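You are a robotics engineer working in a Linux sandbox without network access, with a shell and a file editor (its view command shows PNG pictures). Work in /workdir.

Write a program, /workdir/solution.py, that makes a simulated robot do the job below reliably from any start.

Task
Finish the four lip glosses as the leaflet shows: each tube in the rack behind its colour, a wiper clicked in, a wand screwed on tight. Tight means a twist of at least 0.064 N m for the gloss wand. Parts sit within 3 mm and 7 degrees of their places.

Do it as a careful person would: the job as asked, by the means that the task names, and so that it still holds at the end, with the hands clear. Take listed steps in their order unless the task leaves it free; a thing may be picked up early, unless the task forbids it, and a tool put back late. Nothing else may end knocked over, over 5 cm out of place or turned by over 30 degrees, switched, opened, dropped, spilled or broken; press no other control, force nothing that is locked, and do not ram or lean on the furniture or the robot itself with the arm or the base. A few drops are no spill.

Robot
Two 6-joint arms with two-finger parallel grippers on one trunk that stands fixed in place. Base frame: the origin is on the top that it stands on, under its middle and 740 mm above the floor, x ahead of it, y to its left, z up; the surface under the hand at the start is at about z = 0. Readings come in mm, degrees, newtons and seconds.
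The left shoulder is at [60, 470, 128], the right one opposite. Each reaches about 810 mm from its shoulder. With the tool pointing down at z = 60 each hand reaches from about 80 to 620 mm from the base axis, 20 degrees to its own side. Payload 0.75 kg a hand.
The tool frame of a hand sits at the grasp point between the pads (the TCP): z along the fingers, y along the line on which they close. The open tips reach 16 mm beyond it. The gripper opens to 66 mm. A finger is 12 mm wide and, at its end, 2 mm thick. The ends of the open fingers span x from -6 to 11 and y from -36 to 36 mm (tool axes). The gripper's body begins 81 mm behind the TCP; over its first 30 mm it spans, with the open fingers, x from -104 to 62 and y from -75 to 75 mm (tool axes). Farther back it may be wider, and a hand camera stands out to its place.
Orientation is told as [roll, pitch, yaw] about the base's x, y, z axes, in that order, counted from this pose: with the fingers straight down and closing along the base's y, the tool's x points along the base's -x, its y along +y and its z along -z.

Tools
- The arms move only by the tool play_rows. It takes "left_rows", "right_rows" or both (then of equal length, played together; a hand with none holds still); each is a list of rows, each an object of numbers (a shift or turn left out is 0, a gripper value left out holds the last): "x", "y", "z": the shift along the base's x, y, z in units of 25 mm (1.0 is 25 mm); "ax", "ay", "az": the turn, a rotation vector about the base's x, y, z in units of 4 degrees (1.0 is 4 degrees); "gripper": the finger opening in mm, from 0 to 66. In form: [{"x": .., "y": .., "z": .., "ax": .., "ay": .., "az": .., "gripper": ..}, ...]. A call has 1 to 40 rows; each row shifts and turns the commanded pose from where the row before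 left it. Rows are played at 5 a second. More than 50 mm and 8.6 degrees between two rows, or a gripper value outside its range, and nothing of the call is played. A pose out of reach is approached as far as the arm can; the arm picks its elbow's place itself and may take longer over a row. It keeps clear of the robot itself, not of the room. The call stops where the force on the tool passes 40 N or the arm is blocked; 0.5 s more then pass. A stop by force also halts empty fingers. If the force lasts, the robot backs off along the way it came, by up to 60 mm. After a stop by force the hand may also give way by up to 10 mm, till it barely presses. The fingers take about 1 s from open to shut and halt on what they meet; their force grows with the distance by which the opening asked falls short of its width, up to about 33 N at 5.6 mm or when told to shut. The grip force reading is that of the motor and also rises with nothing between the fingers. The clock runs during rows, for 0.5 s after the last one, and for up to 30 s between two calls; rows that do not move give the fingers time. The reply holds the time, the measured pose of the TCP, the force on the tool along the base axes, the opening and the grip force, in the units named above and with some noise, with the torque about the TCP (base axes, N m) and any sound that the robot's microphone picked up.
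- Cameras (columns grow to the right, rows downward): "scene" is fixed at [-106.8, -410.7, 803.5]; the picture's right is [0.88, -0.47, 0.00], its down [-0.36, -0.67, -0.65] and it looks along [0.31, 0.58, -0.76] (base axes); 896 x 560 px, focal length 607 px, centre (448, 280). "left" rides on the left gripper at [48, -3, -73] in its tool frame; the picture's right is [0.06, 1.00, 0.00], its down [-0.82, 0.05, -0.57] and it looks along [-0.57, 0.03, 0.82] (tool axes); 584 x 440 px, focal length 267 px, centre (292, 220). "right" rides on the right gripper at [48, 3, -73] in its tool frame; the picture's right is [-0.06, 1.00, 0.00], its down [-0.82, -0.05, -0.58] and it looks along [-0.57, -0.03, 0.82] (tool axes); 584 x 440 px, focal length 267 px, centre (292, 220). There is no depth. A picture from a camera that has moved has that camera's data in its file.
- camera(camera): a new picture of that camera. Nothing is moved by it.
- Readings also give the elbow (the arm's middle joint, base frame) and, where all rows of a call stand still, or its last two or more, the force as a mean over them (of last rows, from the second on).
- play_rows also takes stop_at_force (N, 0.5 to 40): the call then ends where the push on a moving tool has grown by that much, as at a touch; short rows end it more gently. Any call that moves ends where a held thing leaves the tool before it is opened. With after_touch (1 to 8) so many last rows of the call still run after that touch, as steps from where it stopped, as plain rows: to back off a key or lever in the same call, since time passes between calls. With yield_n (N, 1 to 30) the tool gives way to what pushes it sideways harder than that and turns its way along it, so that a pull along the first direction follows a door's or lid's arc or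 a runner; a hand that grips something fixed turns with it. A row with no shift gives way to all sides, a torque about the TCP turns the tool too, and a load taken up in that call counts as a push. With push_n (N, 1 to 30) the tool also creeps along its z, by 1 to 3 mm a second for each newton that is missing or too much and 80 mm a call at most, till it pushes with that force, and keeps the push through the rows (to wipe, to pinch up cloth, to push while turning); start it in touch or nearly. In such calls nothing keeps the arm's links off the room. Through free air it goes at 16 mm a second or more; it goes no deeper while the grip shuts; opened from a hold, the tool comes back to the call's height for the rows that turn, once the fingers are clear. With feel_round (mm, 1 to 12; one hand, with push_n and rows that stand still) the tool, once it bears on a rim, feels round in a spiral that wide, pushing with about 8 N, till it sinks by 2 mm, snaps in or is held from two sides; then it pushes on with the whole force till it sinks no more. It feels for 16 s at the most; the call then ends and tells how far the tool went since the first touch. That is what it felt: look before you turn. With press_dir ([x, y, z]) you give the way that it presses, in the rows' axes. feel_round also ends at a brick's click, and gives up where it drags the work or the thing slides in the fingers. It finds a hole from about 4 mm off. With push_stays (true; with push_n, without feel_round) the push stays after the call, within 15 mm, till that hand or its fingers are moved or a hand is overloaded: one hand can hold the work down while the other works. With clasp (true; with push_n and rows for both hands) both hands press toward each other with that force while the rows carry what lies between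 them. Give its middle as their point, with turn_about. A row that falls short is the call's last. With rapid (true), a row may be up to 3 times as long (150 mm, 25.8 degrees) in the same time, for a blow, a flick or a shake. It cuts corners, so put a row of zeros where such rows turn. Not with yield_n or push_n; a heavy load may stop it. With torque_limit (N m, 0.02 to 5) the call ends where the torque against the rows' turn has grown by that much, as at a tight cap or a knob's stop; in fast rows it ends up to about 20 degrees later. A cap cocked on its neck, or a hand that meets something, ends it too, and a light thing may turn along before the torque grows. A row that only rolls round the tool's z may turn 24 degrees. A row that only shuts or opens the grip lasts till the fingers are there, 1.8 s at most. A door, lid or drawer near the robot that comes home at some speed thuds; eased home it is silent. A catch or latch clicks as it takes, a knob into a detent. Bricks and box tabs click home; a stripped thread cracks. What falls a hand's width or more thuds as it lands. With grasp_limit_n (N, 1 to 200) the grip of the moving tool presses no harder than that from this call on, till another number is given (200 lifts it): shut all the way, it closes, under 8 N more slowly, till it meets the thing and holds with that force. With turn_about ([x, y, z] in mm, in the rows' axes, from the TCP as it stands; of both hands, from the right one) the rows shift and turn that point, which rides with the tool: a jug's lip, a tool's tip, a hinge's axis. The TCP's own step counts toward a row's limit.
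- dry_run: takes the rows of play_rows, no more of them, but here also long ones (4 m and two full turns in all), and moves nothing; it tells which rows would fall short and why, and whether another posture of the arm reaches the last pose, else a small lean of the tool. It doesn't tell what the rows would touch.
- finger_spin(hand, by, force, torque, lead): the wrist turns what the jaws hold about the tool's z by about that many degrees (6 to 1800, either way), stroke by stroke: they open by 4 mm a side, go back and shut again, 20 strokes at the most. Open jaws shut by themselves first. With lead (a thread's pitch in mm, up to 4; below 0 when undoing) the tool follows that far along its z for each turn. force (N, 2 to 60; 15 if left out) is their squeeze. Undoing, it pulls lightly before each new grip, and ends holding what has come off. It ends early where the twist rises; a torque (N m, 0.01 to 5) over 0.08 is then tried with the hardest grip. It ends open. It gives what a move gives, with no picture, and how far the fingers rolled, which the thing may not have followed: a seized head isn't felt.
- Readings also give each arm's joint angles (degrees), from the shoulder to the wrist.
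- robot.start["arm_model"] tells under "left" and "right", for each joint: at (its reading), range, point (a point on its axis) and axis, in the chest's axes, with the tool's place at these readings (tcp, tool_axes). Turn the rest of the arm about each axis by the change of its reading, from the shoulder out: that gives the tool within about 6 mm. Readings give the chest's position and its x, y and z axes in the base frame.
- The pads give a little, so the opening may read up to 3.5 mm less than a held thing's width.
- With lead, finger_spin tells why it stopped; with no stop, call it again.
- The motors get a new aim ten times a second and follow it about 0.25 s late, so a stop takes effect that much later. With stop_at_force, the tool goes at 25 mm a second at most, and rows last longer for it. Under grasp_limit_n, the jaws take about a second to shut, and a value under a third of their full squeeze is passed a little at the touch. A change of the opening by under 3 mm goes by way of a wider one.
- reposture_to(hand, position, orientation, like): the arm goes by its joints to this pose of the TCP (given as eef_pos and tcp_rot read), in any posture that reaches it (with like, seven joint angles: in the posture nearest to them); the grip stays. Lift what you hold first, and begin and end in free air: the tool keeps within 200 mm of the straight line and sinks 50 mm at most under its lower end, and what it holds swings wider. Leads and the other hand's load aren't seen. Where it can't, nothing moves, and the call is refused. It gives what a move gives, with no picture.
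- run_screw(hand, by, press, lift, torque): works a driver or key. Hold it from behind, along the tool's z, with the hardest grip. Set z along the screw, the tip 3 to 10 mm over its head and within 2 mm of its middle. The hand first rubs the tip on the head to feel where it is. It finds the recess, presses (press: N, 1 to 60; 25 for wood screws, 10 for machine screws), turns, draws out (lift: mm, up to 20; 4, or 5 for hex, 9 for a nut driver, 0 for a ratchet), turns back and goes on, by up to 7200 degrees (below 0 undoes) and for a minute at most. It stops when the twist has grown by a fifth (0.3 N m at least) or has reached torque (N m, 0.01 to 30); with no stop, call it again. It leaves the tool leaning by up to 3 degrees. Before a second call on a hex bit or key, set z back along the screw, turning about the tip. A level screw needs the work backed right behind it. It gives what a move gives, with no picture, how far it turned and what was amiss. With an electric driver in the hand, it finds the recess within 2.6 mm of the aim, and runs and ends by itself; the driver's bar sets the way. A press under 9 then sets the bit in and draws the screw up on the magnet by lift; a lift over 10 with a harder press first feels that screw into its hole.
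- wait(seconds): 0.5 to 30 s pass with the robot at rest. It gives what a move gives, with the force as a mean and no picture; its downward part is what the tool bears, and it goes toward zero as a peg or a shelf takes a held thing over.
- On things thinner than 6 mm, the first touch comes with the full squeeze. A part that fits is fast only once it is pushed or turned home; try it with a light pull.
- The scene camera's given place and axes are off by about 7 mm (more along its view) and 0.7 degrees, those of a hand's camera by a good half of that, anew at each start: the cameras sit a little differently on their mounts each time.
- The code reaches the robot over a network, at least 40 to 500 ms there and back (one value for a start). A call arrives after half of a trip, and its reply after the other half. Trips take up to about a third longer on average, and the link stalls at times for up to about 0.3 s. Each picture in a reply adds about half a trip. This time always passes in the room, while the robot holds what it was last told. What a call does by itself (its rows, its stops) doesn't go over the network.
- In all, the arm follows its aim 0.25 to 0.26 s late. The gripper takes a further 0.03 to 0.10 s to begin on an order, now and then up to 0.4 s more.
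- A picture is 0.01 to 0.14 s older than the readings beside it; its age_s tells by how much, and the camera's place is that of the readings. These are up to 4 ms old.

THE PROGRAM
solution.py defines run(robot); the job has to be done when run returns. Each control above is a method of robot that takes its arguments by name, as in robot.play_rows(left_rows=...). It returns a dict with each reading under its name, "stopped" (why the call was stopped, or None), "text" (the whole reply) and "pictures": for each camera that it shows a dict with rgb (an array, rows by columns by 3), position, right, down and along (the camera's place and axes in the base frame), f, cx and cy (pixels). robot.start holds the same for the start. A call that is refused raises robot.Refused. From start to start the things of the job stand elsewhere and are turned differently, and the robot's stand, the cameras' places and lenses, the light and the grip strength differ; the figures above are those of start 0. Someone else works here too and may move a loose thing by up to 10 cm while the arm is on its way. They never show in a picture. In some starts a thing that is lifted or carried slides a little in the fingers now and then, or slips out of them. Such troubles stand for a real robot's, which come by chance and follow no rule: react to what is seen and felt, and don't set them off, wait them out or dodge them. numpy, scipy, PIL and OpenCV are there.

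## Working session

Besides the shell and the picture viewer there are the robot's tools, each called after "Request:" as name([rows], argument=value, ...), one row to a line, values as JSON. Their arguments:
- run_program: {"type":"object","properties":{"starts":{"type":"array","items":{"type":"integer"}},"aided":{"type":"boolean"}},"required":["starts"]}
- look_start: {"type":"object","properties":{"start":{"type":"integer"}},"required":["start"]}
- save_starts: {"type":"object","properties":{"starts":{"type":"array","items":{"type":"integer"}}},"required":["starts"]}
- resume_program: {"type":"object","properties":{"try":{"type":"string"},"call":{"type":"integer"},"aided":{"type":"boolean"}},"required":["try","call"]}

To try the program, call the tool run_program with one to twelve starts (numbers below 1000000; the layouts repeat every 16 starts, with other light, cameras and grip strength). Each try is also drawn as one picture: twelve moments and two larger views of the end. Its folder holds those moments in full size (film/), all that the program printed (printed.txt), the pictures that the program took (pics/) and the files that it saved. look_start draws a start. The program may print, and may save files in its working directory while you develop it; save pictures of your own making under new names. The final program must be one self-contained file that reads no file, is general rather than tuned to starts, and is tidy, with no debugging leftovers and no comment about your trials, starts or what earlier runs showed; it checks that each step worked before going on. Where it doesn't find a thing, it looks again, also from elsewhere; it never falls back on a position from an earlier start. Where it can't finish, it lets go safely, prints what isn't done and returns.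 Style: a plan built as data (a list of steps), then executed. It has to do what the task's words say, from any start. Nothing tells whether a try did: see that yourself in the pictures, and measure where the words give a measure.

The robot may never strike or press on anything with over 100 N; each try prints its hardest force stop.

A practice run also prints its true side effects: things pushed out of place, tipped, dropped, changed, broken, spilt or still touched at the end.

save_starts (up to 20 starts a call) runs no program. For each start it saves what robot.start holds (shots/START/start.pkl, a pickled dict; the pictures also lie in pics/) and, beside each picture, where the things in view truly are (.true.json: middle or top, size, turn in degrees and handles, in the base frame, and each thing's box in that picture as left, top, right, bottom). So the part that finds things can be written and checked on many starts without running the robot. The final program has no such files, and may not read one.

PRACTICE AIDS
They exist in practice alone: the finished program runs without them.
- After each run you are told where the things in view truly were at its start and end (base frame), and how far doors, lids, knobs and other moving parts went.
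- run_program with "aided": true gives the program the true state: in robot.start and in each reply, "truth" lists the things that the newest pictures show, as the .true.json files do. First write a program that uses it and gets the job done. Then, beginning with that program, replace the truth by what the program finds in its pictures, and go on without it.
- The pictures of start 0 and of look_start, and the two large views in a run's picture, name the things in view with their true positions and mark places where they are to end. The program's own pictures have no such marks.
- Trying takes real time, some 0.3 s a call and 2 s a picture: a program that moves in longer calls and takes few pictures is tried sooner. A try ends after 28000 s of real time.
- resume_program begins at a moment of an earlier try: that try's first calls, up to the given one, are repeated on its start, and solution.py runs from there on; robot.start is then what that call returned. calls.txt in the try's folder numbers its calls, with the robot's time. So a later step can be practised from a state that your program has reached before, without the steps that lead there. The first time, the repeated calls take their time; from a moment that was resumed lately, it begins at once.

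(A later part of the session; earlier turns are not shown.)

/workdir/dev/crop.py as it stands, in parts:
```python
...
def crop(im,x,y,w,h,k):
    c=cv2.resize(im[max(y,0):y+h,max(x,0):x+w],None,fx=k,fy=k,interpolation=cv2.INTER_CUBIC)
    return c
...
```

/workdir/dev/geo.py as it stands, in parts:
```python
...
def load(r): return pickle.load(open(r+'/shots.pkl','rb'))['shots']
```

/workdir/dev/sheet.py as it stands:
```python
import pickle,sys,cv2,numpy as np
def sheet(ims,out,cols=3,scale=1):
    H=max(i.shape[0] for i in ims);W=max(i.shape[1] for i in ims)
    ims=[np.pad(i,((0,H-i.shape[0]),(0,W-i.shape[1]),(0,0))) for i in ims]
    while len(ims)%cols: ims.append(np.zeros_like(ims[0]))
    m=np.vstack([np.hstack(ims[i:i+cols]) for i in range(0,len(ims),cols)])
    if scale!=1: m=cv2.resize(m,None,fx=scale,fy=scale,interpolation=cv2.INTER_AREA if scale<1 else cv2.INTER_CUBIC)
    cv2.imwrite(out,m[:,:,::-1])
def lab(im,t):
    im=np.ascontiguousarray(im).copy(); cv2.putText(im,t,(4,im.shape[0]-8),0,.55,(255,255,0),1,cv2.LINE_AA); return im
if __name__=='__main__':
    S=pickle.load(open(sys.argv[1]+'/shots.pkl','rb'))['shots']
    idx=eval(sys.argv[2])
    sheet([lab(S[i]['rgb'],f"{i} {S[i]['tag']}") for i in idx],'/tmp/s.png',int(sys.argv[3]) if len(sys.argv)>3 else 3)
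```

```bash
cd /workdir; cat > /tmp/c.py <<'EOF'
import sys,json; sys.path.insert(0,'/workdir/dev')
from rack0 import *; from kin import *
for run,h in(('005_start7','left'),('005_start3','right')):
    DD=pickle.load(open(f'/workdir/runs/{run}/shots.pkl','rb'))
    K=Kin(DD['model'][h]); logs=[l for l in DD['logs'] if l['h']==h]
    pq=None
    for i,l in enumerate(logs):
        r=l['read']; q=K.ik(np.array(r[h+'_eef_pos']),rpy(*r[h+'_tcp_rot']),np.array(r[h+'_joint angles'])[J]); qc=K.ik(*l['cmd'],q)
        if pq is not None and (4<i<14 or 54<i<(97 if h=='left' else 75)): print(i,'%.1f'%r['time_s'],'dcmd',qc-pq[1],'dq',q-pq[0],'lag',qc-q)
        pq=(q,qc)
EOF
python3 /tmp/c.py
```

```text
5 10.2 dcmd [-0. -0.  0.  0. -0. -0.] dq [-0.01  0.02 -0.06  0.    0.03 -0.  ] lag [ 0.26  0.04 -0.28 -1.14 -0.66  0.45]
6 12.0 dcmd [-1.91 -1.03  3.94  3.91 -1.26 38.35] dq [-1.56 -0.15  3.85  3.39 -2.05 37.99] lag [-0.09 -0.84 -0.19 -0.62  0.14  0.81]
7 13.1 dcmd [ 0.  0.  0. -0. -0.  0.] dq [ 0.01 -0.04  0.1  -0.01 -0.08  0.1 ] lag [-0.09 -0.8  -0.3  -0.61  0.21  0.71]
8 14.0 dcmd [-0.  0. -0.  0.  0.  0.] dq [-0.02 -0.01  0.01  0.   -0.   -0.02] lag [-0.08 -0.79 -0.31 -0.61  0.22  0.73]
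9 15.8 dcmd [ -0.59  15.72 -42.57  -1.53  36.26 -38.37] dq [ -0.93  15.88 -44.03  -0.62  37.68 -37.17] lag [ 0.27 -0.95  1.15 -1.53 -1.2  -0.47]
10 17.0 dcmd [-0. -0.  0. -0. -0. -0.] dq [ 0.01  0.11 -0.3  -0.09  0.16 -0.09] lag [ 0.26 -1.06  1.45 -1.44 -1.37 -0.38]
11 17.8 dcmd [-0. -0.  0. -0. -0. -0.] dq [ 0.01  0.03 -0.06  0.    0.03  0.01] lag [ 0.25 -1.09  1.51 -1.44 -1.39 -0.39]
12 19.0 dcmd [ -0.12 -30.12  51.33  -1.57 -35.33   1.34] dq [ -0.37 -29.37  51.32  -1.14 -35.51  -0.59] lag [ 0.5  -1.84  1.52 -1.87 -1.22  1.54]
13 20.2 dcmd [-0.  0. -0.  0.  0. -0.] dq [-0.05 -0.25  0.58 -0.1  -0.37  0.05] lag [ 0.55 -1.59  0.94 -1.77 -0.84  1.49]
55 73.5 dcmd [-0.21  1.03 -1.11 -0.    0.08 -0.21] dq [-0.   -0.03 -0.19  0.14  0.19 -0.33] lag [-0.32  0.19 -0.51  0.2   0.21 -0.26]
56 74.3 dcmd [-0.14  0.07  0.34 -0.   -0.42 -0.14] dq [-0.1   0.08 -0.09  0.03 -0.21 -0.21] lag [-0.36  0.18 -0.08  0.17  0.01 -0.19]
57 75.6 dcmd [-0. -0.  0.  0. -0.  0.] dq [-0.01  0.01 -0.02 -0.    0.    0.09] lag [-0.35  0.17 -0.06  0.17  0.   -0.27]
58 76.4 dcmd [-0.1   0.43 -0.21 -0.   -0.22 -0.1 ] dq [-0.11  0.1   0.08 -0.03 -0.33 -0.2 ] lag [-0.34  0.5  -0.36  0.2   0.11 -0.17]
59 77.2 dcmd [ 0.26 -0.17 -0.38  0.    0.55  0.26] dq [-0.03  0.07 -0.11  0.06  0.31  0.06] lag [-0.05  0.26 -0.64  0.14  0.35  0.03]
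60 78.5 dcmd [ 0.  0. -0. -0.  0.  0.] dq [ 0.    0.03 -0.12  0.    0.09  0.  ] lag [-0.05  0.23 -0.52  0.14  0.26  0.03]
61 79.3 dcmd [ 0.97 -0.54  4.1   0.   -3.56  0.97] dq [ 0.71 -0.07  3.09 -0.03 -3.16  0.83] lag [ 0.21 -0.25  0.49  0.17 -0.14  0.17]
62 80.1 dcmd [-0.13 -0.26  0.47 -0.   -0.21 -0.13] dq [ 0.04  0.08  0.42 -0.02 -0.27  0.05] lag [ 0.04 -0.59  0.55  0.2  -0.07 -0.01]
63 81.4 dcmd [-0.  0. -0.  0.  0. -0.] dq [ 0.01 -0.04  0.1  -0.   -0.06  0.01] lag [ 0.03 -0.55  0.45  0.2  -0.01 -0.02]
64 82.2 dcmd [ 0.11 -0.26  0.09  0.    0.16  0.11] dq [-0.03 -0.07  0.21  0.03 -0.01 -0.04] lag [ 0.18 -0.74  0.33  0.17  0.16  0.14]
65 83.0 dcmd [-0.45 -0.5   0.63 -0.   -0.13 -0.45] dq [-0.05 -0.37  0.61  0.03 -0.1  -0.05] lag [-0.23 -0.87  0.34  0.14  0.13 -0.26]
66 84.4 dcmd [ 0. -0.  0. -0. -0. -0.] dq [ 0.02  0.01 -0.02 -0.06  0.09  0.04] lag [-0.25 -0.88  0.36  0.19  0.04 -0.29]
67 85.1 dcmd [ 0.63 -0.29  0.53  0.   -0.24  0.63] dq [ 0.07 -0.24  0.6   0.   -0.36  0.17] lag [ 0.31 -0.93  0.29  0.19  0.17  0.17]
68 85.9 dcmd [-0.02  0.02 -0.09 -0.    0.07 -0.02] dq [ 0.08 -0.13 -0.03  0.06  0.08  0.06] lag [ 0.21 -0.79  0.23  0.13  0.16  0.08]
69 87.3 dcmd [ 0.  0. -0. -0.  0.  0.] dq [ 0.02 -0.04  0.05  0.   -0.02  0.02] lag [ 0.2  -0.75  0.18  0.13  0.18  0.07]
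70 88.1 dcmd [ 0.27 -0.54  0.98  0.   -0.45  0.27] dq [ 0.19 -0.39  0.71  0.   -0.32  0.19] lag [ 0.28 -0.9   0.45  0.13  0.06  0.15]
71 88.8 dcmd [ 0.18 -0.55  0.25  0.    0.3   0.18] dq [ 0.24 -0.69  0.51 -0.03  0.05  0.25] lag [ 0.22 -0.75  0.19  0.16  0.31  0.08]
72 90.2 dcmd [ 0.  0. -0. -0.  0.  0.] dq [ 0.03 -0.04  0.06  0.   -0.02  0.03] lag [ 0.19 -0.71  0.13  0.16  0.32  0.05]
73 91.0 dcmd [-0.57  0.53  0.73 -0.   -1.26 -0.57] dq [ 0.02  0.    0.66  0.08 -0.98 -0.1 ] lag [-0.39 -0.19  0.2   0.09  0.04 -0.41]
74 91.8 dcmd [-0.81  0.41 -0.13 -0.   -0.28 -0.81] dq [-0.63  0.03 -0.03 -0.06 -0.28 -0.72] lag [-0.57  0.19  0.1   0.15  0.05 -0.5 ]
75 93.2 dcmd [ 0.  0. -0. -0.  0. -0.] dq [-0.02 -0.    0.02  0.   -0.02 -0.02] lag [-0.55  0.19  0.08  0.15  0.07 -0.48]
76 93.9 dcmd [ 0.17 -0.03  0.66  0.   -0.63  0.17] dq [-0.   -0.01  0.55  0.06 -0.62 -0.02] lag [-0.38  0.17  0.19  0.09  0.06 -0.3 ]
77 94.7 dcmd [ 0.03  0.05 -0.56 -0.    0.51  0.03] dq [-0.01  0.04 -0.04 -0.08  0.3   0.02] lag [-0.34  0.18 -0.33  0.17  0.26 -0.28]
78 96.1 dcmd [-0.  0. -0.  0.  0. -0.] dq [-0.03 -0.03  0.04  0.06 -0.1  -0.05] lag [-0.31  0.21 -0.37  0.12  0.36 -0.24]
79 96.8 dcmd [ 0.    0.15  0.38  0.   -0.53 -0.  ] dq [-0.   -0.01  0.04  0.03 -0.25 -0.01] lag [-0.31  0.37 -0.03  0.09  0.07 -0.23]
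80 97.6 dcmd [ 0.    0.15  0.38  0.   -0.53 -0.  ] dq [-0.   -0.01  0.01 -0.01 -0.37 -0.  ] lag [-0.3   0.53  0.33  0.1  -0.09 -0.23]
81 98.4 dcmd [ 0.    0.16  0.37  0.   -0.53 -0.  ] dq [ 0.03  0.13  0.59 -0.   -0.72  0.03] lag [-0.33  0.56  0.11  0.1   0.1  -0.26]
82 99.2 dcmd [ 0.    0.16  0.36  0.   -0.53 -0.  ] dq [-0.06  0.03  0.39  0.   -0.42 -0.06] lag [-0.28  0.69  0.09  0.1  -0.01 -0.2 ]
83 99.9 dcmd [ 0.    0.17  0.36  0.   -0.53 -0.  ] dq [ 0.05  0.24  0.43 -0.06 -0.59  0.07] lag [-0.33  0.62  0.01  0.16  0.06 -0.27]
84 100.7 dcmd [ 0.    0.17  0.35  0.   -0.53 -0.  ] dq [-0.02  0.22  0.23  0.06 -0.53 -0.13] lag [-0.31  0.58  0.14  0.1   0.06 -0.14]
85 101.5 dcmd [ 0.    0.18  0.35  0.   -0.53 -0.  ] dq [-0.01  0.12  0.43 -0.   -0.55 -0.01] lag [-0.3   0.64  0.05  0.1   0.09 -0.13]
86 102.2 dcmd [ 0.    0.18  0.34  0.   -0.52 -0.  ] dq [-0.03  0.05  0.53  0.   -0.58 -0.03] lag [-0.27  0.77 -0.14  0.1   0.15 -0.1 ]
87 103.0 dcmd [-0.   -0.18 -0.34 -0.    0.52  0.  ] dq [0.   0.01 0.   0.   0.35 0.  ] lag [-0.27  0.57 -0.48  0.09  0.32 -0.1 ]
88 103.8 dcmd [-0.   -0.18 -0.35 -0.    0.53  0.  ] dq [ 0.07 -0.   -0.02 -0.05  0.47  0.09] lag [-0.34  0.39 -0.81  0.15  0.38 -0.19]
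89 104.5 dcmd [ 0.   -0.17 -0.35 -0.    0.53  0.  ] dq [-0.09  0.02 -0.25  0.01  0.59  0.01] lag [-0.25  0.2  -0.91  0.14  0.32 -0.2 ]
90 105.3 dcmd [-0.   -0.17 -0.36 -0.    0.53  0.  ] dq [ 0.01 -0.08 -0.49  0.    0.57  0.01] lag [-0.27  0.11 -0.78  0.14  0.28 -0.21]
91 106.1 dcmd [-0.   -0.16 -0.36 -0.    0.53  0.  ] dq [ 0.02  0.06 -0.58  0.    0.53  0.02] lag [-0.28 -0.11 -0.57  0.14  0.28 -0.23]
92 106.8 dcmd [-0.   -0.16 -0.37 -0.    0.53  0.  ] dq [-0.01 -0.02 -0.15 -0.03  0.39 -0.  ] lag [-0.28 -0.25 -0.79  0.17  0.42 -0.22]
93 107.6 dcmd [ 0.   -0.15 -0.38 -0.    0.53  0.  ] dq [-0.    0.04 -0.38  0.06  0.61 -0.02] lag [-0.27 -0.44 -0.79  0.1   0.34 -0.2 ]
94 108.4 dcmd [-0.   -0.15 -0.38 -0.    0.53  0.  ] dq [-0.03 -0.04 -0.5  -0.    0.54 -0.03] lag [-0.25 -0.55 -0.67  0.1   0.33 -0.17]
95 114.7 dcmd [-31.55 -39.63  17.26  -0.02  22.39 -31.54] dq [-31.56 -39.74  15.79   0.58  22.95 -31.41] lag [-0.24 -0.44  0.79 -0.5  -0.23 -0.3 ]
5 154.2 dcmd [ 0. -0.  0. -0. -0.  0.] dq [-0.01  0.08 -0.15  0.01  0.06 -0.11] lag [ 0.36 -1.2   1.7  -1.45 -2.16  0.55]
6 155.6 dcmd [ 0. -0.  0. -0. -0.  0.] dq [-0.02  0.04 -0.09  0.    0.04 -0.02] lag [ 0.38 -1.24  1.79 -1.45 -2.2   0.57]
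7 160.4 dcmd [ -5.73  22.09 -32.16  16.71  20.16 124.67] dq [ -5.01  21.63 -31.41  14.53  18.54 124.73] lag [-0.34 -0.78  1.04  0.73 -0.59  0.51]
8 161.8 dcmd [-0. -0.  0. -0. -0. -0.] dq [-0.01  0.29 -0.32  0.06 -0.13  0.4 ] lag [-0.33 -1.07  1.36  0.68 -0.45  0.11]
9 163.2 dcmd [ 0.  0. -0.  0.  0.  0.] dq [-0.01 -0.04  0.11 -0.   -0.07 -0.03] lag [-0.31 -1.03  1.25  0.68 -0.38  0.14]
10 167.6 dcmd [ -10.61  -24.87   47.79   12.22  -34.7  -144.88] dq [ -11.18  -23.87   47.52   13.66  -33.06 -144.42] lag [ 0.26 -2.03  1.51 -0.76 -2.02 -0.32]
11 169.0 dcmd [ 0.  0. -0.  0.  0. -0.] dq [-0.03 -0.01 -0.02 -0.02  0.26  0.  ] lag [ 0.28 -2.02  1.53 -0.74 -2.27 -0.32]
12 170.5 dcmd [ 0. -0.  0.  0. -0. -0.] dq [-0.01 -0.   -0.05 -0.    0.1  -0.08] lag [ 0.3  -2.02  1.58 -0.74 -2.37 -0.24]
13 174.6 dcmd [ 13.57  13.7  -36.35 -15.08  29.45 139.08] dq [ 13.66  11.37 -33.62 -16.39  26.36 138.41] lag [ 0.2   0.31 -1.14  0.56  0.71  0.42]
55 246.1 dcmd [ 0.33 -2.21  8.42 -7.79  4.99 95.36] dq [ 1.02 -1.89  8.55 -9.17  3.21 95.33] lag [-0.17 -0.46 -0.06  0.2   0.41  0.3 ]
56 247.1 dcmd [ 1.69 -1.2   1.33  0.   -0.12  1.69] dq [ 1.39 -1.07  1.16 -0.05 -0.    1.9 ] lag [ 0.13 -0.6   0.1   0.25  0.29  0.09]
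57 248.1 dcmd [ 0.31  0.16  0.31  0.   -0.47  0.31] dq [ 0.05 -0.07  0.51 -0.05 -0.35  0.26] lag [ 0.39 -0.37 -0.09  0.3   0.17  0.14]
58 249.8 dcmd [ 0. -0.  0. -0. -0.  0.] dq [ 0.08 -0.02  0.09  0.05 -0.15  0.07] lag [ 0.31 -0.34 -0.18  0.25  0.32  0.07]
59 250.8 dcmd [ 0.06 -0.39 -0.23 -0.    0.62  0.06] dq [-0.04 -0.23 -0.07  0.01  0.66 -0.04] lag [ 0.41 -0.51 -0.34  0.23  0.28  0.17]
60 251.8 dcmd [ 0.46 -0.19 -0.1   0.    0.29  0.46] dq [ 0.58 -0.22 -0.01 -0.03  0.09  0.59] lag [ 0.29 -0.48 -0.44  0.26  0.49  0.05]
61 253.4 dcmd [-0.  0. -0. -0.  0.  0.] dq [ 0.02 -0.04  0.02  0.    0.02  0.02] lag [ 0.27 -0.43 -0.46  0.26  0.46  0.03]
62 254.4 dcmd [ 0.31  2.09 -1.39  0.   -0.71  0.31] dq [ 0.3   0.68 -0.36 -0.02 -0.68  0.21] lag [ 0.28  0.97 -1.49  0.28  0.44  0.13]
63 255.4 dcmd [ 0.64 -0.1   0.61  0.   -0.51  0.64] dq [ 0.57  0.24 -0.23  0.03 -0.45  0.57] lag [ 0.35  0.63 -0.64  0.25  0.38  0.2 ]
64 257.0 dcmd [-0.  0. -0.  0.  0. -0.] dq [ 0.03  0.03 -0.02 -0.   -0.01  0.03] lag [ 0.32  0.61 -0.62  0.25  0.39  0.18]
65 257.9 dcmd [-0.08 -0.52  0.33 -0.    0.19 -0.08] dq [-0. -0.  0.  0. -0. -0.] lag [ 0.24  0.09 -0.29  0.25  0.58  0.09]
66 258.9 dcmd [-0.3  -0.13 -0.16 -0.    0.3  -0.3 ] dq [ 0.01 -0.    0.02 -0.01  0.2   0.01] lag [-0.07 -0.04 -0.48  0.26  0.67 -0.22]
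67 260.5 dcmd [ 0.  0. -0. -0.  0.  0.] dq [ 0.   -0.   -0.01  0.    0.02 -0.  ] lag [-0.07 -0.04 -0.47  0.26  0.66 -0.22]
68 261.5 dcmd [-0.19 -0.1   0.06 -0.    0.05 -0.19] dq [-0.08 -0.01  0.02  0.04  0.13 -0.08] lag [-0.19 -0.13 -0.43  0.23  0.57 -0.33]
69 262.5 dcmd [ 0.13  0.14 -0.32  0.    0.18  0.13] dq [ 0.04 -0.02  0.01 -0.03  0.46  0.05] lag [-0.1   0.03 -0.75  0.25  0.29 -0.24]
70 264.1 dcmd [-0. -0.  0.  0. -0. -0.] dq [ 0.   -0.07  0.03 -0.04 -0.1   0.01] lag [-0.1   0.09 -0.79  0.29  0.4  -0.25]
71 265.0 dcmd [ 0.22  0.3  -0.19  0.   -0.11  0.22] dq [-0.    0.02 -0.07  0.    0.05 -0.01] lag [ 0.13  0.38 -0.91  0.29  0.24 -0.02]
72 266.1 dcmd [-0.01  0.1  -0.72 -0.    0.61 -0.01] dq [ 0.01  0.01 -0.62 -0.04  0.47  0.01] lag [ 0.11  0.47 -1.01  0.33  0.38 -0.04]
73 267.6 dcmd [ 0. -0.  0. -0.  0.  0.] dq [-0.02 -0.02 -0.02  0.05 -0.04 -0.03] lag [ 0.13  0.49 -0.99  0.28  0.42 -0.01]
74 268.6 dcmd [ 1.4   1.92 -3.03  0.    1.1   1.4 ] dq [ 1.34  1.69 -2.91  0.01  1.    1.24] lag [ 0.19  0.72 -1.1   0.27  0.52  0.15]
```

```bash
cd /workdir; cat > /tmp/c.py <<'EOF'
import sys; sys.path.insert(0,'/workdir/dev')
from geo import *; from crop import crop
A=load('/workdir/runs/004_start0'); B=load('/workdir/runs/005_start7')
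g=lambda im:(255*(im/255.)**.5).astype('u1')
sheet([crop(g(A[10]['rgb']),120,150,100,100,4),crop(g(A[10]['rgb']),350,150,100,100,4),crop(g(A[12]['rgb']),240,150,100,100,4),crop(g(A[13]['rgb']),240,150,100,100,4),
crop(g(B[28]['rgb']),120,170,100,100,4),crop(g(B[28]['rgb']),340,170,100,100,4),crop(g(B[38]['rgb']),240,170,100,100,4),crop(g(B[39]['rgb']),235,170,100,100,4)],'/tmp/s.png',4)
im=cv2.imread('/workdir/shots/2/pics/000_scene.png')[:,:,::-1]; im2=cv2.imread('/workdir/shots/13/pics/000_scene.png')[:,:,::-1];im3=cv2.imread('/workdir/shots/4/pics/000_scene.png')[:,:,::-1]
sheet([crop(g(im),240,60,180,210,3),crop(g(im2),160,0,200,170,3),crop(g(im3),350,0,200,190,3)],'/tmp/s2.png',3)
EOF
python3 /tmp/c.py
```

```text
(no output)
```

View /tmp/s.png

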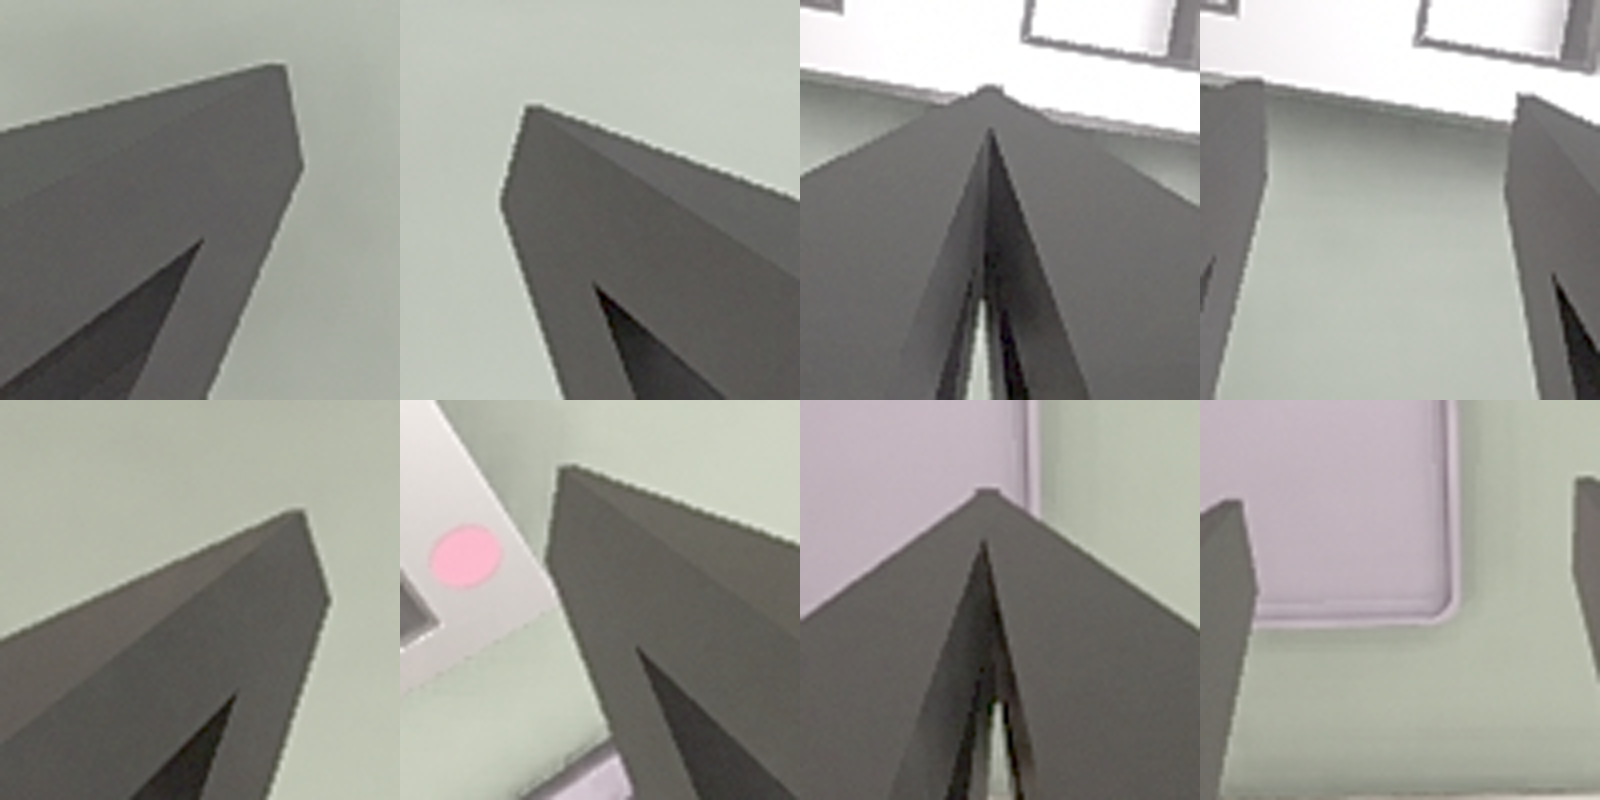

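View /tmp/s2.png

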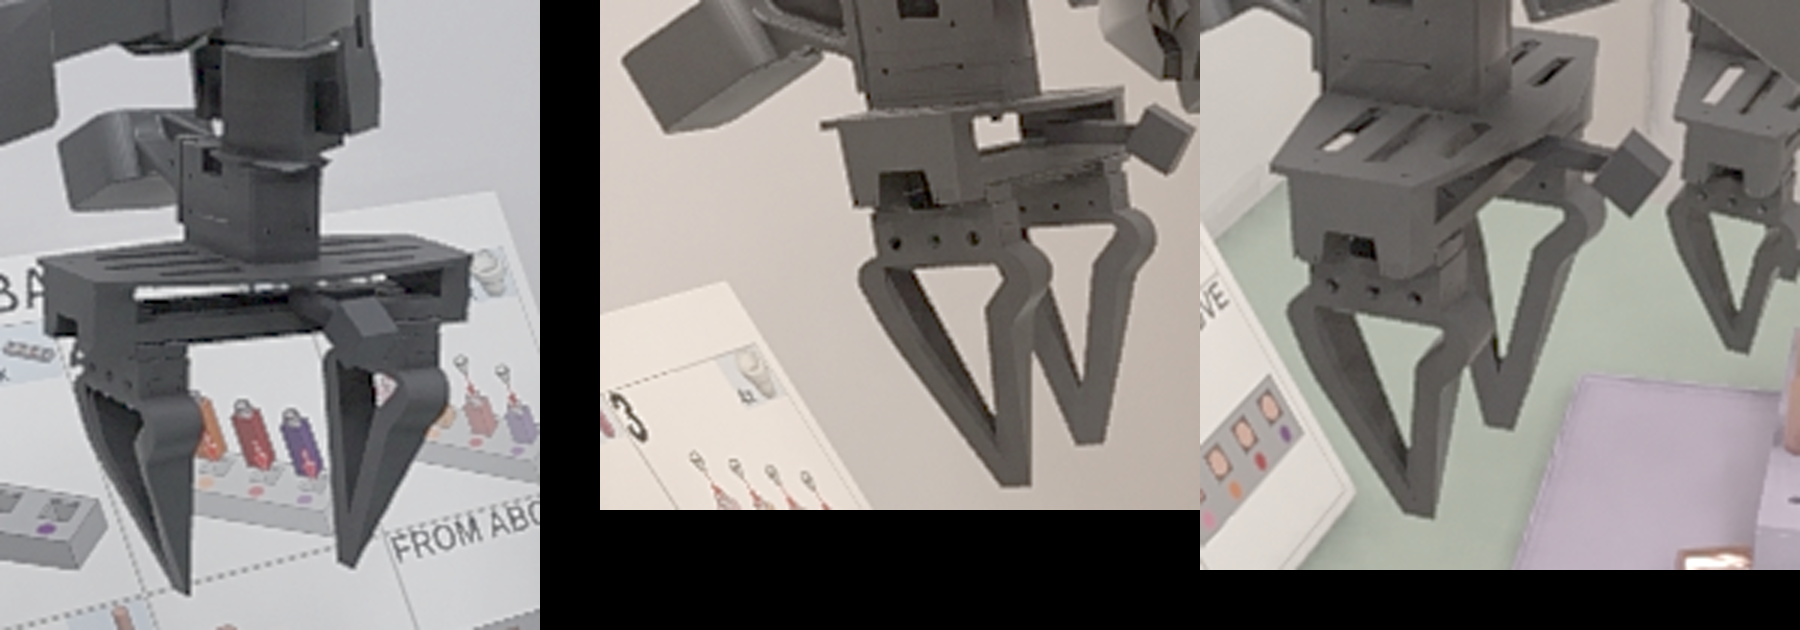

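```bash
cd /workdir; ls; ls dev runs shots | head -80; cat dev/lib0.py dev/kin.py dev/geo.py
```

```text
dev
pics
runs
shots
solution.py
start0
dev:
__pycache__
crop.py
geo.py
kin.py
lib0.py
rack0.py
sheet.py

runs:
002_start1
003_start0
004_start0
005_start3
005_start7

shots:
0
1
10
11
12
13
14
15
2
3
4
5
6
7
8
9
import numpy as np, pickle, time
from scipy.spatial.transform import Rotation as Rot
R0=np.diag([-1.,1,-1])
def rpy(r,p,y): return Rot.from_euler('xyz',[r,p,y],degrees=True).as_matrix()@R0
def rv(v): return Rot.from_rotvec(np.radians(v)).as_matrix()
def log(R): return np.degrees(Rot.from_matrix(R).as_rotvec())
class Bot:
    def __init__(s,robot):
        s.r=robot; s.last=robot.start; s.shots=[]; s.logs=[]; s.cmd={}
        for h in('left','right'): s.cmd[h]=s.pose(h)
        s.t0=time.time()
    def pose(s,h): return np.array(s.last[h+'_eef_pos'],float), rpy(*s.last[h+'_tcp_rot'])
    def rows(s,dp,dr,step=40,ang=7.5,grip=None,n=1):
        n=max(n,int(np.ceil(np.linalg.norm(dp)/step)),int(np.ceil(np.linalg.norm(dr)/ang)))
        row=dict(zip(('x','y','z','ax','ay','az'),map(float,list(dp/25/n)+list(dr/4/n))))
        if grip is not None: row['gripper']=grip
        return [dict(row) for _ in range(n)]
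    def play(s,h,rows,**k):
        for i in range(0,len(rows),40):
            r=s.r.play_rows(**{h+'_rows':rows[i:i+40]},**k); s.last=r
            if r['stopped']: print('STOP',r['stopped']); break
        return r
    def go(s,h,p,R=None,grip=None,step=40,n=1,**k):
        p0,Rc=s.cmd[h]
        if R is None: R=Rc
        p=np.array(p,float)
        r=s.play(h,s.rows(p-p0,log(R@Rc.T),step=step,grip=grip,n=n),**k)
        s.cmd[h]=(p,R)
        q,Q=s.pose(h); s.logs.append(dict(h=h,cmd=(p,R),read={k:v for k,v in r.items() if k not in('pictures','truth','text')}))
        print('%6.1f'%r['time_s'],h,'go',p.round(1),'err',(q-p).round(1),log(Q@R.T).round(1),'F',r[h+'_contact_force'],'w',r[h+'_width'],r[h+'_finger_force'],'J',r[h+'_joint angles'])
        return r
    def grip(s,h,w,n=1,**k):
        r=s.play(h,[{'gripper':w}]*n,**k); print('grip',w,'->',r[h+'_width'],r[h+'_finger_force']); return r
    def shot(s,c,tag=''):
        r=s.r.camera(camera=c)
        d=dict(r['pictures'][c]); d.update(cam=c,tag=tag,truth=r.get('truth'),read={k:v for k,v in s.last.items() if k not in('pictures','truth','text')},cmd=dict(s.cmd))
        s.shots.append(d); return d
    def save(s):
        pickle.dump(dict(shots=s.shots,logs=s.logs,model=s.r.start.get('arm_model')),open('shots.pkl','wb')); print('real',time.time()-s.t0)
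import numpy as np
from lib0 import rv,log,rpy
J=[0,1,3,4,5,6]
class Kin:
    def __init__(s,m,chest=(0,0,128)):
        s.q0=np.array(m['at'])[J]; s.pt=np.array(m['point'])[J]+chest; s.ax=np.array(m['axis'])[J]; s.ax/=np.linalg.norm(s.ax,axis=1,keepdims=True)
        s.tcp=np.array(m['tcp'])+chest; u,_,v=np.linalg.svd(np.array(m['tool_axes']).T); s.R=u@v; s.rng=np.array(m['range'])[J]
    def fk(s,q,jac=False):
        R=np.eye(3); t=np.zeros(3); A=[];P=[]
        for a,p,d in zip(s.ax,s.pt,q-s.q0):
            A.append(R@a);P.append(R@p+t)
            Q=rv(a*d); t=t+R@(p-Q@p); R=R@Q
        p=R@s.tcp+t
        if jac:
            A=np.array(A);P=np.array(P)
            return p,R@s.R,np.vstack([np.radians(np.cross(A,p-P)).T,A.T])
        return p,R@s.R
    def ik(s,p,R,q):
        q=np.array(q,float)
        for _ in range(40):
            a,A,Jm=s.fk(q,True); e=np.r_[p-a,log(R@A.T)]
            if np.abs(e).max()<1e-4: break
            d=np.linalg.solve(Jm.T@Jm+1e-4*np.eye(6),Jm.T@e); q+=d/max(1,np.abs(d).max()/15)
        return q
import numpy as np, cv2, pickle
from scipy.spatial.transform import Rotation as Rot
from scipy.optimize import least_squares
from scipy.ndimage import map_coordinates
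from lib0 import rpy, rv, log
from sheet import sheet, lab
np.set_printoptions(precision=2,suppress=True,linewidth=170)
def Rz(a): return rv([0,0,a])
class Cam:
    def __init__(s,p,C,f=267.1,cx=292,cy=220): s.p=np.array(p,float); s.C=np.array(C,float); s.f=f; s.c=np.array([cx,cy],float)-.5
    @staticmethod
    def of(d):
        C=np.array([d['right'],d['down'],d['along']]).T
        u,_,v=np.linalg.svd(C); return Cam(d['position'],u@v,d['f'],d['cx'],d['cy'])
    def moved(s,x): return Cam(s.p+x[:3],rv(x[3:6])@s.C,s.f,*(s.c+.5))
    def proj(s,P):
        q=(np.asarray(P,float)-s.p)@s.C
        return q[...,:2]/q[...,2:]*s.f+s.c
    def ray(s,uv):
        uv=(np.asarray(uv,float)-s.c)/s.f
        return np.concatenate([uv,np.ones(uv.shape[:-1]+(1,))],-1)@s.C.T
    def hit(s,uv,z):
        d=s.ray(uv); return s.p+d*((z-s.p[2])/d[...,2:])
def seg(a,b,n=10,m=.12):
    a=np.array(a,float);b=np.array(b,float);t=np.linspace(m,1-m,n)[:,None]
    return a+(b-a)*t, np.tile((b-a)/np.linalg.norm(b-a),(n,1))
def circ(c,r,n=24,a0=0,a1=360):
    a=np.radians(np.linspace(a0,a1,n,endpoint=False)); z=0*a
    return np.array(c,float)+r*np.c_[np.cos(a),np.sin(a),z], np.c_[-np.sin(a),np.cos(a),z]
def rect(c,w,h,n=8,m=None,mm=.12):
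    x,y,z=c; P=[(x-w/2,y-h/2,z),(x+w/2,y-h/2,z),(x+w/2,y+h/2,z),(x-w/2,y+h/2,z)]
    return cat([seg(P[i],P[(i+1)%4],n if i%2==0 or m is None else m,mm) for i in range(4)])
def cat(L): return np.vstack([l[0] for l in L]),np.vstack([l[1] for l in L])
def edges(im,cam,P,T,w,mask=None,thr=4):
    uv=cam.proj(P); t=cam.proj(P+.1*T)-uv; t/=np.linalg.norm(t,axis=1,keepdims=True)+1e-12; n=np.c_[t[:,1],-t[:,0]]
    s=np.arange(-w-1,w+1.01,.5)
    pr=0
    for k in(-1,0,1):
        q=uv[:,None]+n[:,None]*s[None,:,None]+k*t[:,None]
        pr=pr+cv2.remap(im,q[...,0].astype('f4'),q[...,1].astype('f4'),cv2.INTER_LINEAR,borderMode=cv2.BORDER_REPLICATE)/3
    g=np.linalg.norm(pr[:,2:]-pr[:,:-2],axis=2); s=s[1:-1]
    g=cv2.GaussianBlur(g,(5,1),1.0); gw=g*np.exp(-(s/(1.2*w))**2)*(g>=np.roll(g,1,1))*(g>=np.roll(g,-1,1)); gw[:,[0,-1]]=0
    i=np.clip(gw.argmax(1),1,len(s)-2); r=np.arange(len(i))
    a,b,c=g[r,i-1],g[r,i],g[r,i+1]
    off=s[i]+.25*np.clip((a-c)/np.minimum(a-2*b+c,-1e-6),-2,2)
    e=uv+n*off[:,None]
    ok=(b>thr)&(b>=a)&(b>=c)&(uv[:,0]>3)&(uv[:,1]>3)&(uv[:,0]<im.shape[1]-4)&(uv[:,1]<im.shape[0]-4)
    if mask is not None:
        ok&=~mask[np.clip(uv[:,1].astype(int),0,im.shape[0]-1),np.clip(uv[:,0].astype(int),0,im.shape[1]-1)]
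    return e,n,ok
def fingers(rgb):
    g=cv2.GaussianBlur(rgb.max(2),(0,0),1)<62
    n,l=cv2.connectedComponents(g.astype('u1'))
    ids=set(l[-1,:])-{0}
    return cv2.dilate(np.isin(l,list(ids)).astype('u1'),np.ones((7,7)))>0
def draw(rgb,cam,P,k=2,col=(0,255,0),im=None):
    if im is None: im=cv2.resize(rgb,None,fx=k,fy=k,interpolation=cv2.INTER_CUBIC)
    for u in cam.proj(P):
        if np.all(np.abs(u)<2000): cv2.circle(im,tuple(((u+.5)*k-.5).round().astype(int).tolist()),1,col,-1)
    return im
def thing(s,name,near=None):
    L=[t for t in s['truth'] if name in t['name']]
    if near is not None: L.sort(key=lambda t:np.linalg.norm(np.array(t['centre'])-near))
    return L[0]
def load(r): return pickle.load(open(r+'/shots.pkl','rb'))['shots']
```

```bash
cd /workdir; cat dev/rack0.py; cat solution.py; cat dev/sheet.py dev/crop.py
```

```text
from geo import *
import itertools
PX=np.array([-78,-26,26,78.])
RM=cat([rect((0,0,27),207.4,61.5,24,8)]+[circ((x,-18.2,27),8,20) for x in PX]+[rect((x,8.8,27),26.9,26.9,6) for x in PX])
def dots(rgb,cam):
    f=cv2.GaussianBlur(rgb.astype('f4'),(0,0),.8)
    w=(np.maximum(f[...,0],f[...,2])-f[...,1])/(f.max(2)+15)
    out=[]
    for c in cv2.findContours((w>.22).astype('u1'),cv2.RETR_LIST,cv2.CHAIN_APPROX_NONE)[0]:
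        if len(c)<14: continue
        uv=c[:,0].astype(float)
        if cam.ray(uv)[:,2].max()>-.2: continue
        P=cam.hit(uv,27); m=P.mean(0); r=np.linalg.norm(P-m,axis=1)
        if 5.5<r.mean()<11 and r.std()<.16*r.mean():
            u=cam.proj(m); col=f[int(u[1]+.5),int(u[0]+.5)]
            h=cv2.cvtColor(col[None,None]/255,cv2.COLOR_RGB2HSV)[0,0]
            k=3 if 240<h[0]<315 else 1 if 10<h[0]<60 else 2 if h[1]>.6 else 0
            out.append((k,u,m))
    return out
def fitrack(s):
    t=thing(s,'rack'); R=Rz(t['yaw']); o=np.array(t['centre'])*[1,1,0]
    c=Cam.of(s); c=Cam(R.T@(c.p-o),R.T@c.C)
    D=[d for d in dots(s['rgb'],c) if np.linalg.norm(d[2][:2]-[PX[d[0]],-18])<55]
    if len(D)<2: return None
    K=np.array([[PX[d[0]],-18.2,27] for d in D]); uv=np.array([d[1] for d in D])
    x=least_squares(lambda x:np.r_[(c.moved(x).proj(K)-uv).ravel(),x[:3]/12,x[3:]/4],np.zeros(6),loss='soft_l1').x
    im=s['rgb'].astype('f4'); m=fingers(s['rgb'])
    for w in(9,7,5,4,3,2,2):
        e,n,ok=edges(im,c.moved(x),*RM,w,m,3)
        r=least_squares(lambda x:((c.moved(x).proj(RM[0])-e)*n).sum(1)[ok],x,loss='cauchy',f_scale=max(.4,w/5)); x=r.x
    k=c.moved(x)
    return Cam(R@k.p+o,R@k.C),np.median(np.abs(r.fun)),(np.abs(r.fun)<.7).sum()
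import sys; sys.path.insert(0,'/workdir/dev')
from lib0 import *
from kin import *
def run(robot):
    b=Bot(robot); rng=np.random.default_rng(1)
    truth=robot.start['truth']
    try:
        for h,o,sg in(('left','right',1),('right','left',-1)):
            b.go(o,[250,-sg*380,260],rpy(0,0,0))
            K=Kin(robot.start['arm_model'][h])
            n=0
            while n<18:
                rack=[t for t in truth if 'rack' in t['name']][0]['centre']
                R=Rot.from_euler('z',-sg*rng.uniform(-20,120),degrees=True).as_matrix()@rpy(rng.uniform(-12,12),rng.uniform(-30,30),0)
                along=R@np.array([-.57,0,.82]); dn=R@np.array([-.82,0,-.57])
                d=along-dn*rng.uniform(.25,.45); d/=np.linalg.norm(d)
                cam=np.array(rack)+[0,0,13]-d*rng.uniform(160,270)
                p=cam-R@[48,0,-73]
                q0=np.array(b.last[h+'_joint angles'])[J]; q=K.ik(p,R,q0)
                if np.linalg.norm(K.fk(q)[0]-p)>.1 or q[2]<15 or p[2]<120 or p[0]>400 or p[0]<130 or abs(q[5])>165 or abs(q[3])>80 or not 15<q[4]<120: continue
                b.go(h,p,R); b.go(h,p,R,n=3)
                truth=b.shot(h,str(n))['truth']; n+=1
                b.go(h,p,R,n=1)
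            base=np.array([290,sg*120,160.])
            b.go(h,base,rpy(0,0,0))
            for i in range(16):
                b.go(h,b.cmd[h][0]+rng.normal(size=3)*(2 if i%4 else 8)); 
                if i%2: b.go(h,b.cmd[h][0],n=4)
            for d in(-1,1):
                for i in range(8): b.go(h,b.cmd[h][0]+[0,0,3*d])
            b.grip(h,0); b.shot(h,'closed'); b.grip(h,30); b.shot(h,'30'); b.grip(h,66)
    finally: b.save()
import pickle,sys,cv2,numpy as np
def sheet(ims,out,cols=3,scale=1):
    H=max(i.shape[0] for i in ims);W=max(i.shape[1] for i in ims)
    ims=[np.pad(i,((0,H-i.shape[0]),(0,W-i.shape[1]),(0,0))) for i in ims]
    while len(ims)%cols: ims.append(np.zeros_like(ims[0]))
    m=np.vstack([np.hstack(ims[i:i+cols]) for i in range(0,len(ims),cols)])
    if scale!=1: m=cv2.resize(m,None,fx=scale,fy=scale,interpolation=cv2.INTER_AREA if scale<1 else cv2.INTER_CUBIC)
    cv2.imwrite(out,m[:,:,::-1])
def lab(im,t):
    im=np.ascontiguousarray(im).copy(); cv2.putText(im,t,(4,im.shape[0]-8),0,.55,(255,255,0),1,cv2.LINE_AA); return im
if __name__=='__main__':
    S=pickle.load(open(sys.argv[1]+'/shots.pkl','rb'))['shots']
    idx=eval(sys.argv[2])
    sheet([lab(S[i]['rgb'],f"{i} {S[i]['tag']}") for i in idx],'/tmp/s.png',int(sys.argv[3]) if len(sys.argv)>3 else 3)
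import pickle,sys,cv2,numpy as np
from sheet import sheet,lab
def crop(im,x,y,w,h,k):
    c=cv2.resize(im[max(y,0):y+h,max(x,0):x+w],None,fx=k,fy=k,interpolation=cv2.INTER_CUBIC)
    return c
if __name__=='__main__':
    S=pickle.load(open(sys.argv[1]+'/shots.pkl','rb'))['shots']
    L=eval(sys.argv[2])
    sheet([lab(crop(S[i]['rgb'],x,y,w,h,k),f"{i} {S[i]['tag']} @{x},{y} x{k}") for i,x,y,w,h,k in L],'/tmp/s.png',int(sys.argv[3]) if len(sys.argv)>3 else 3)
```

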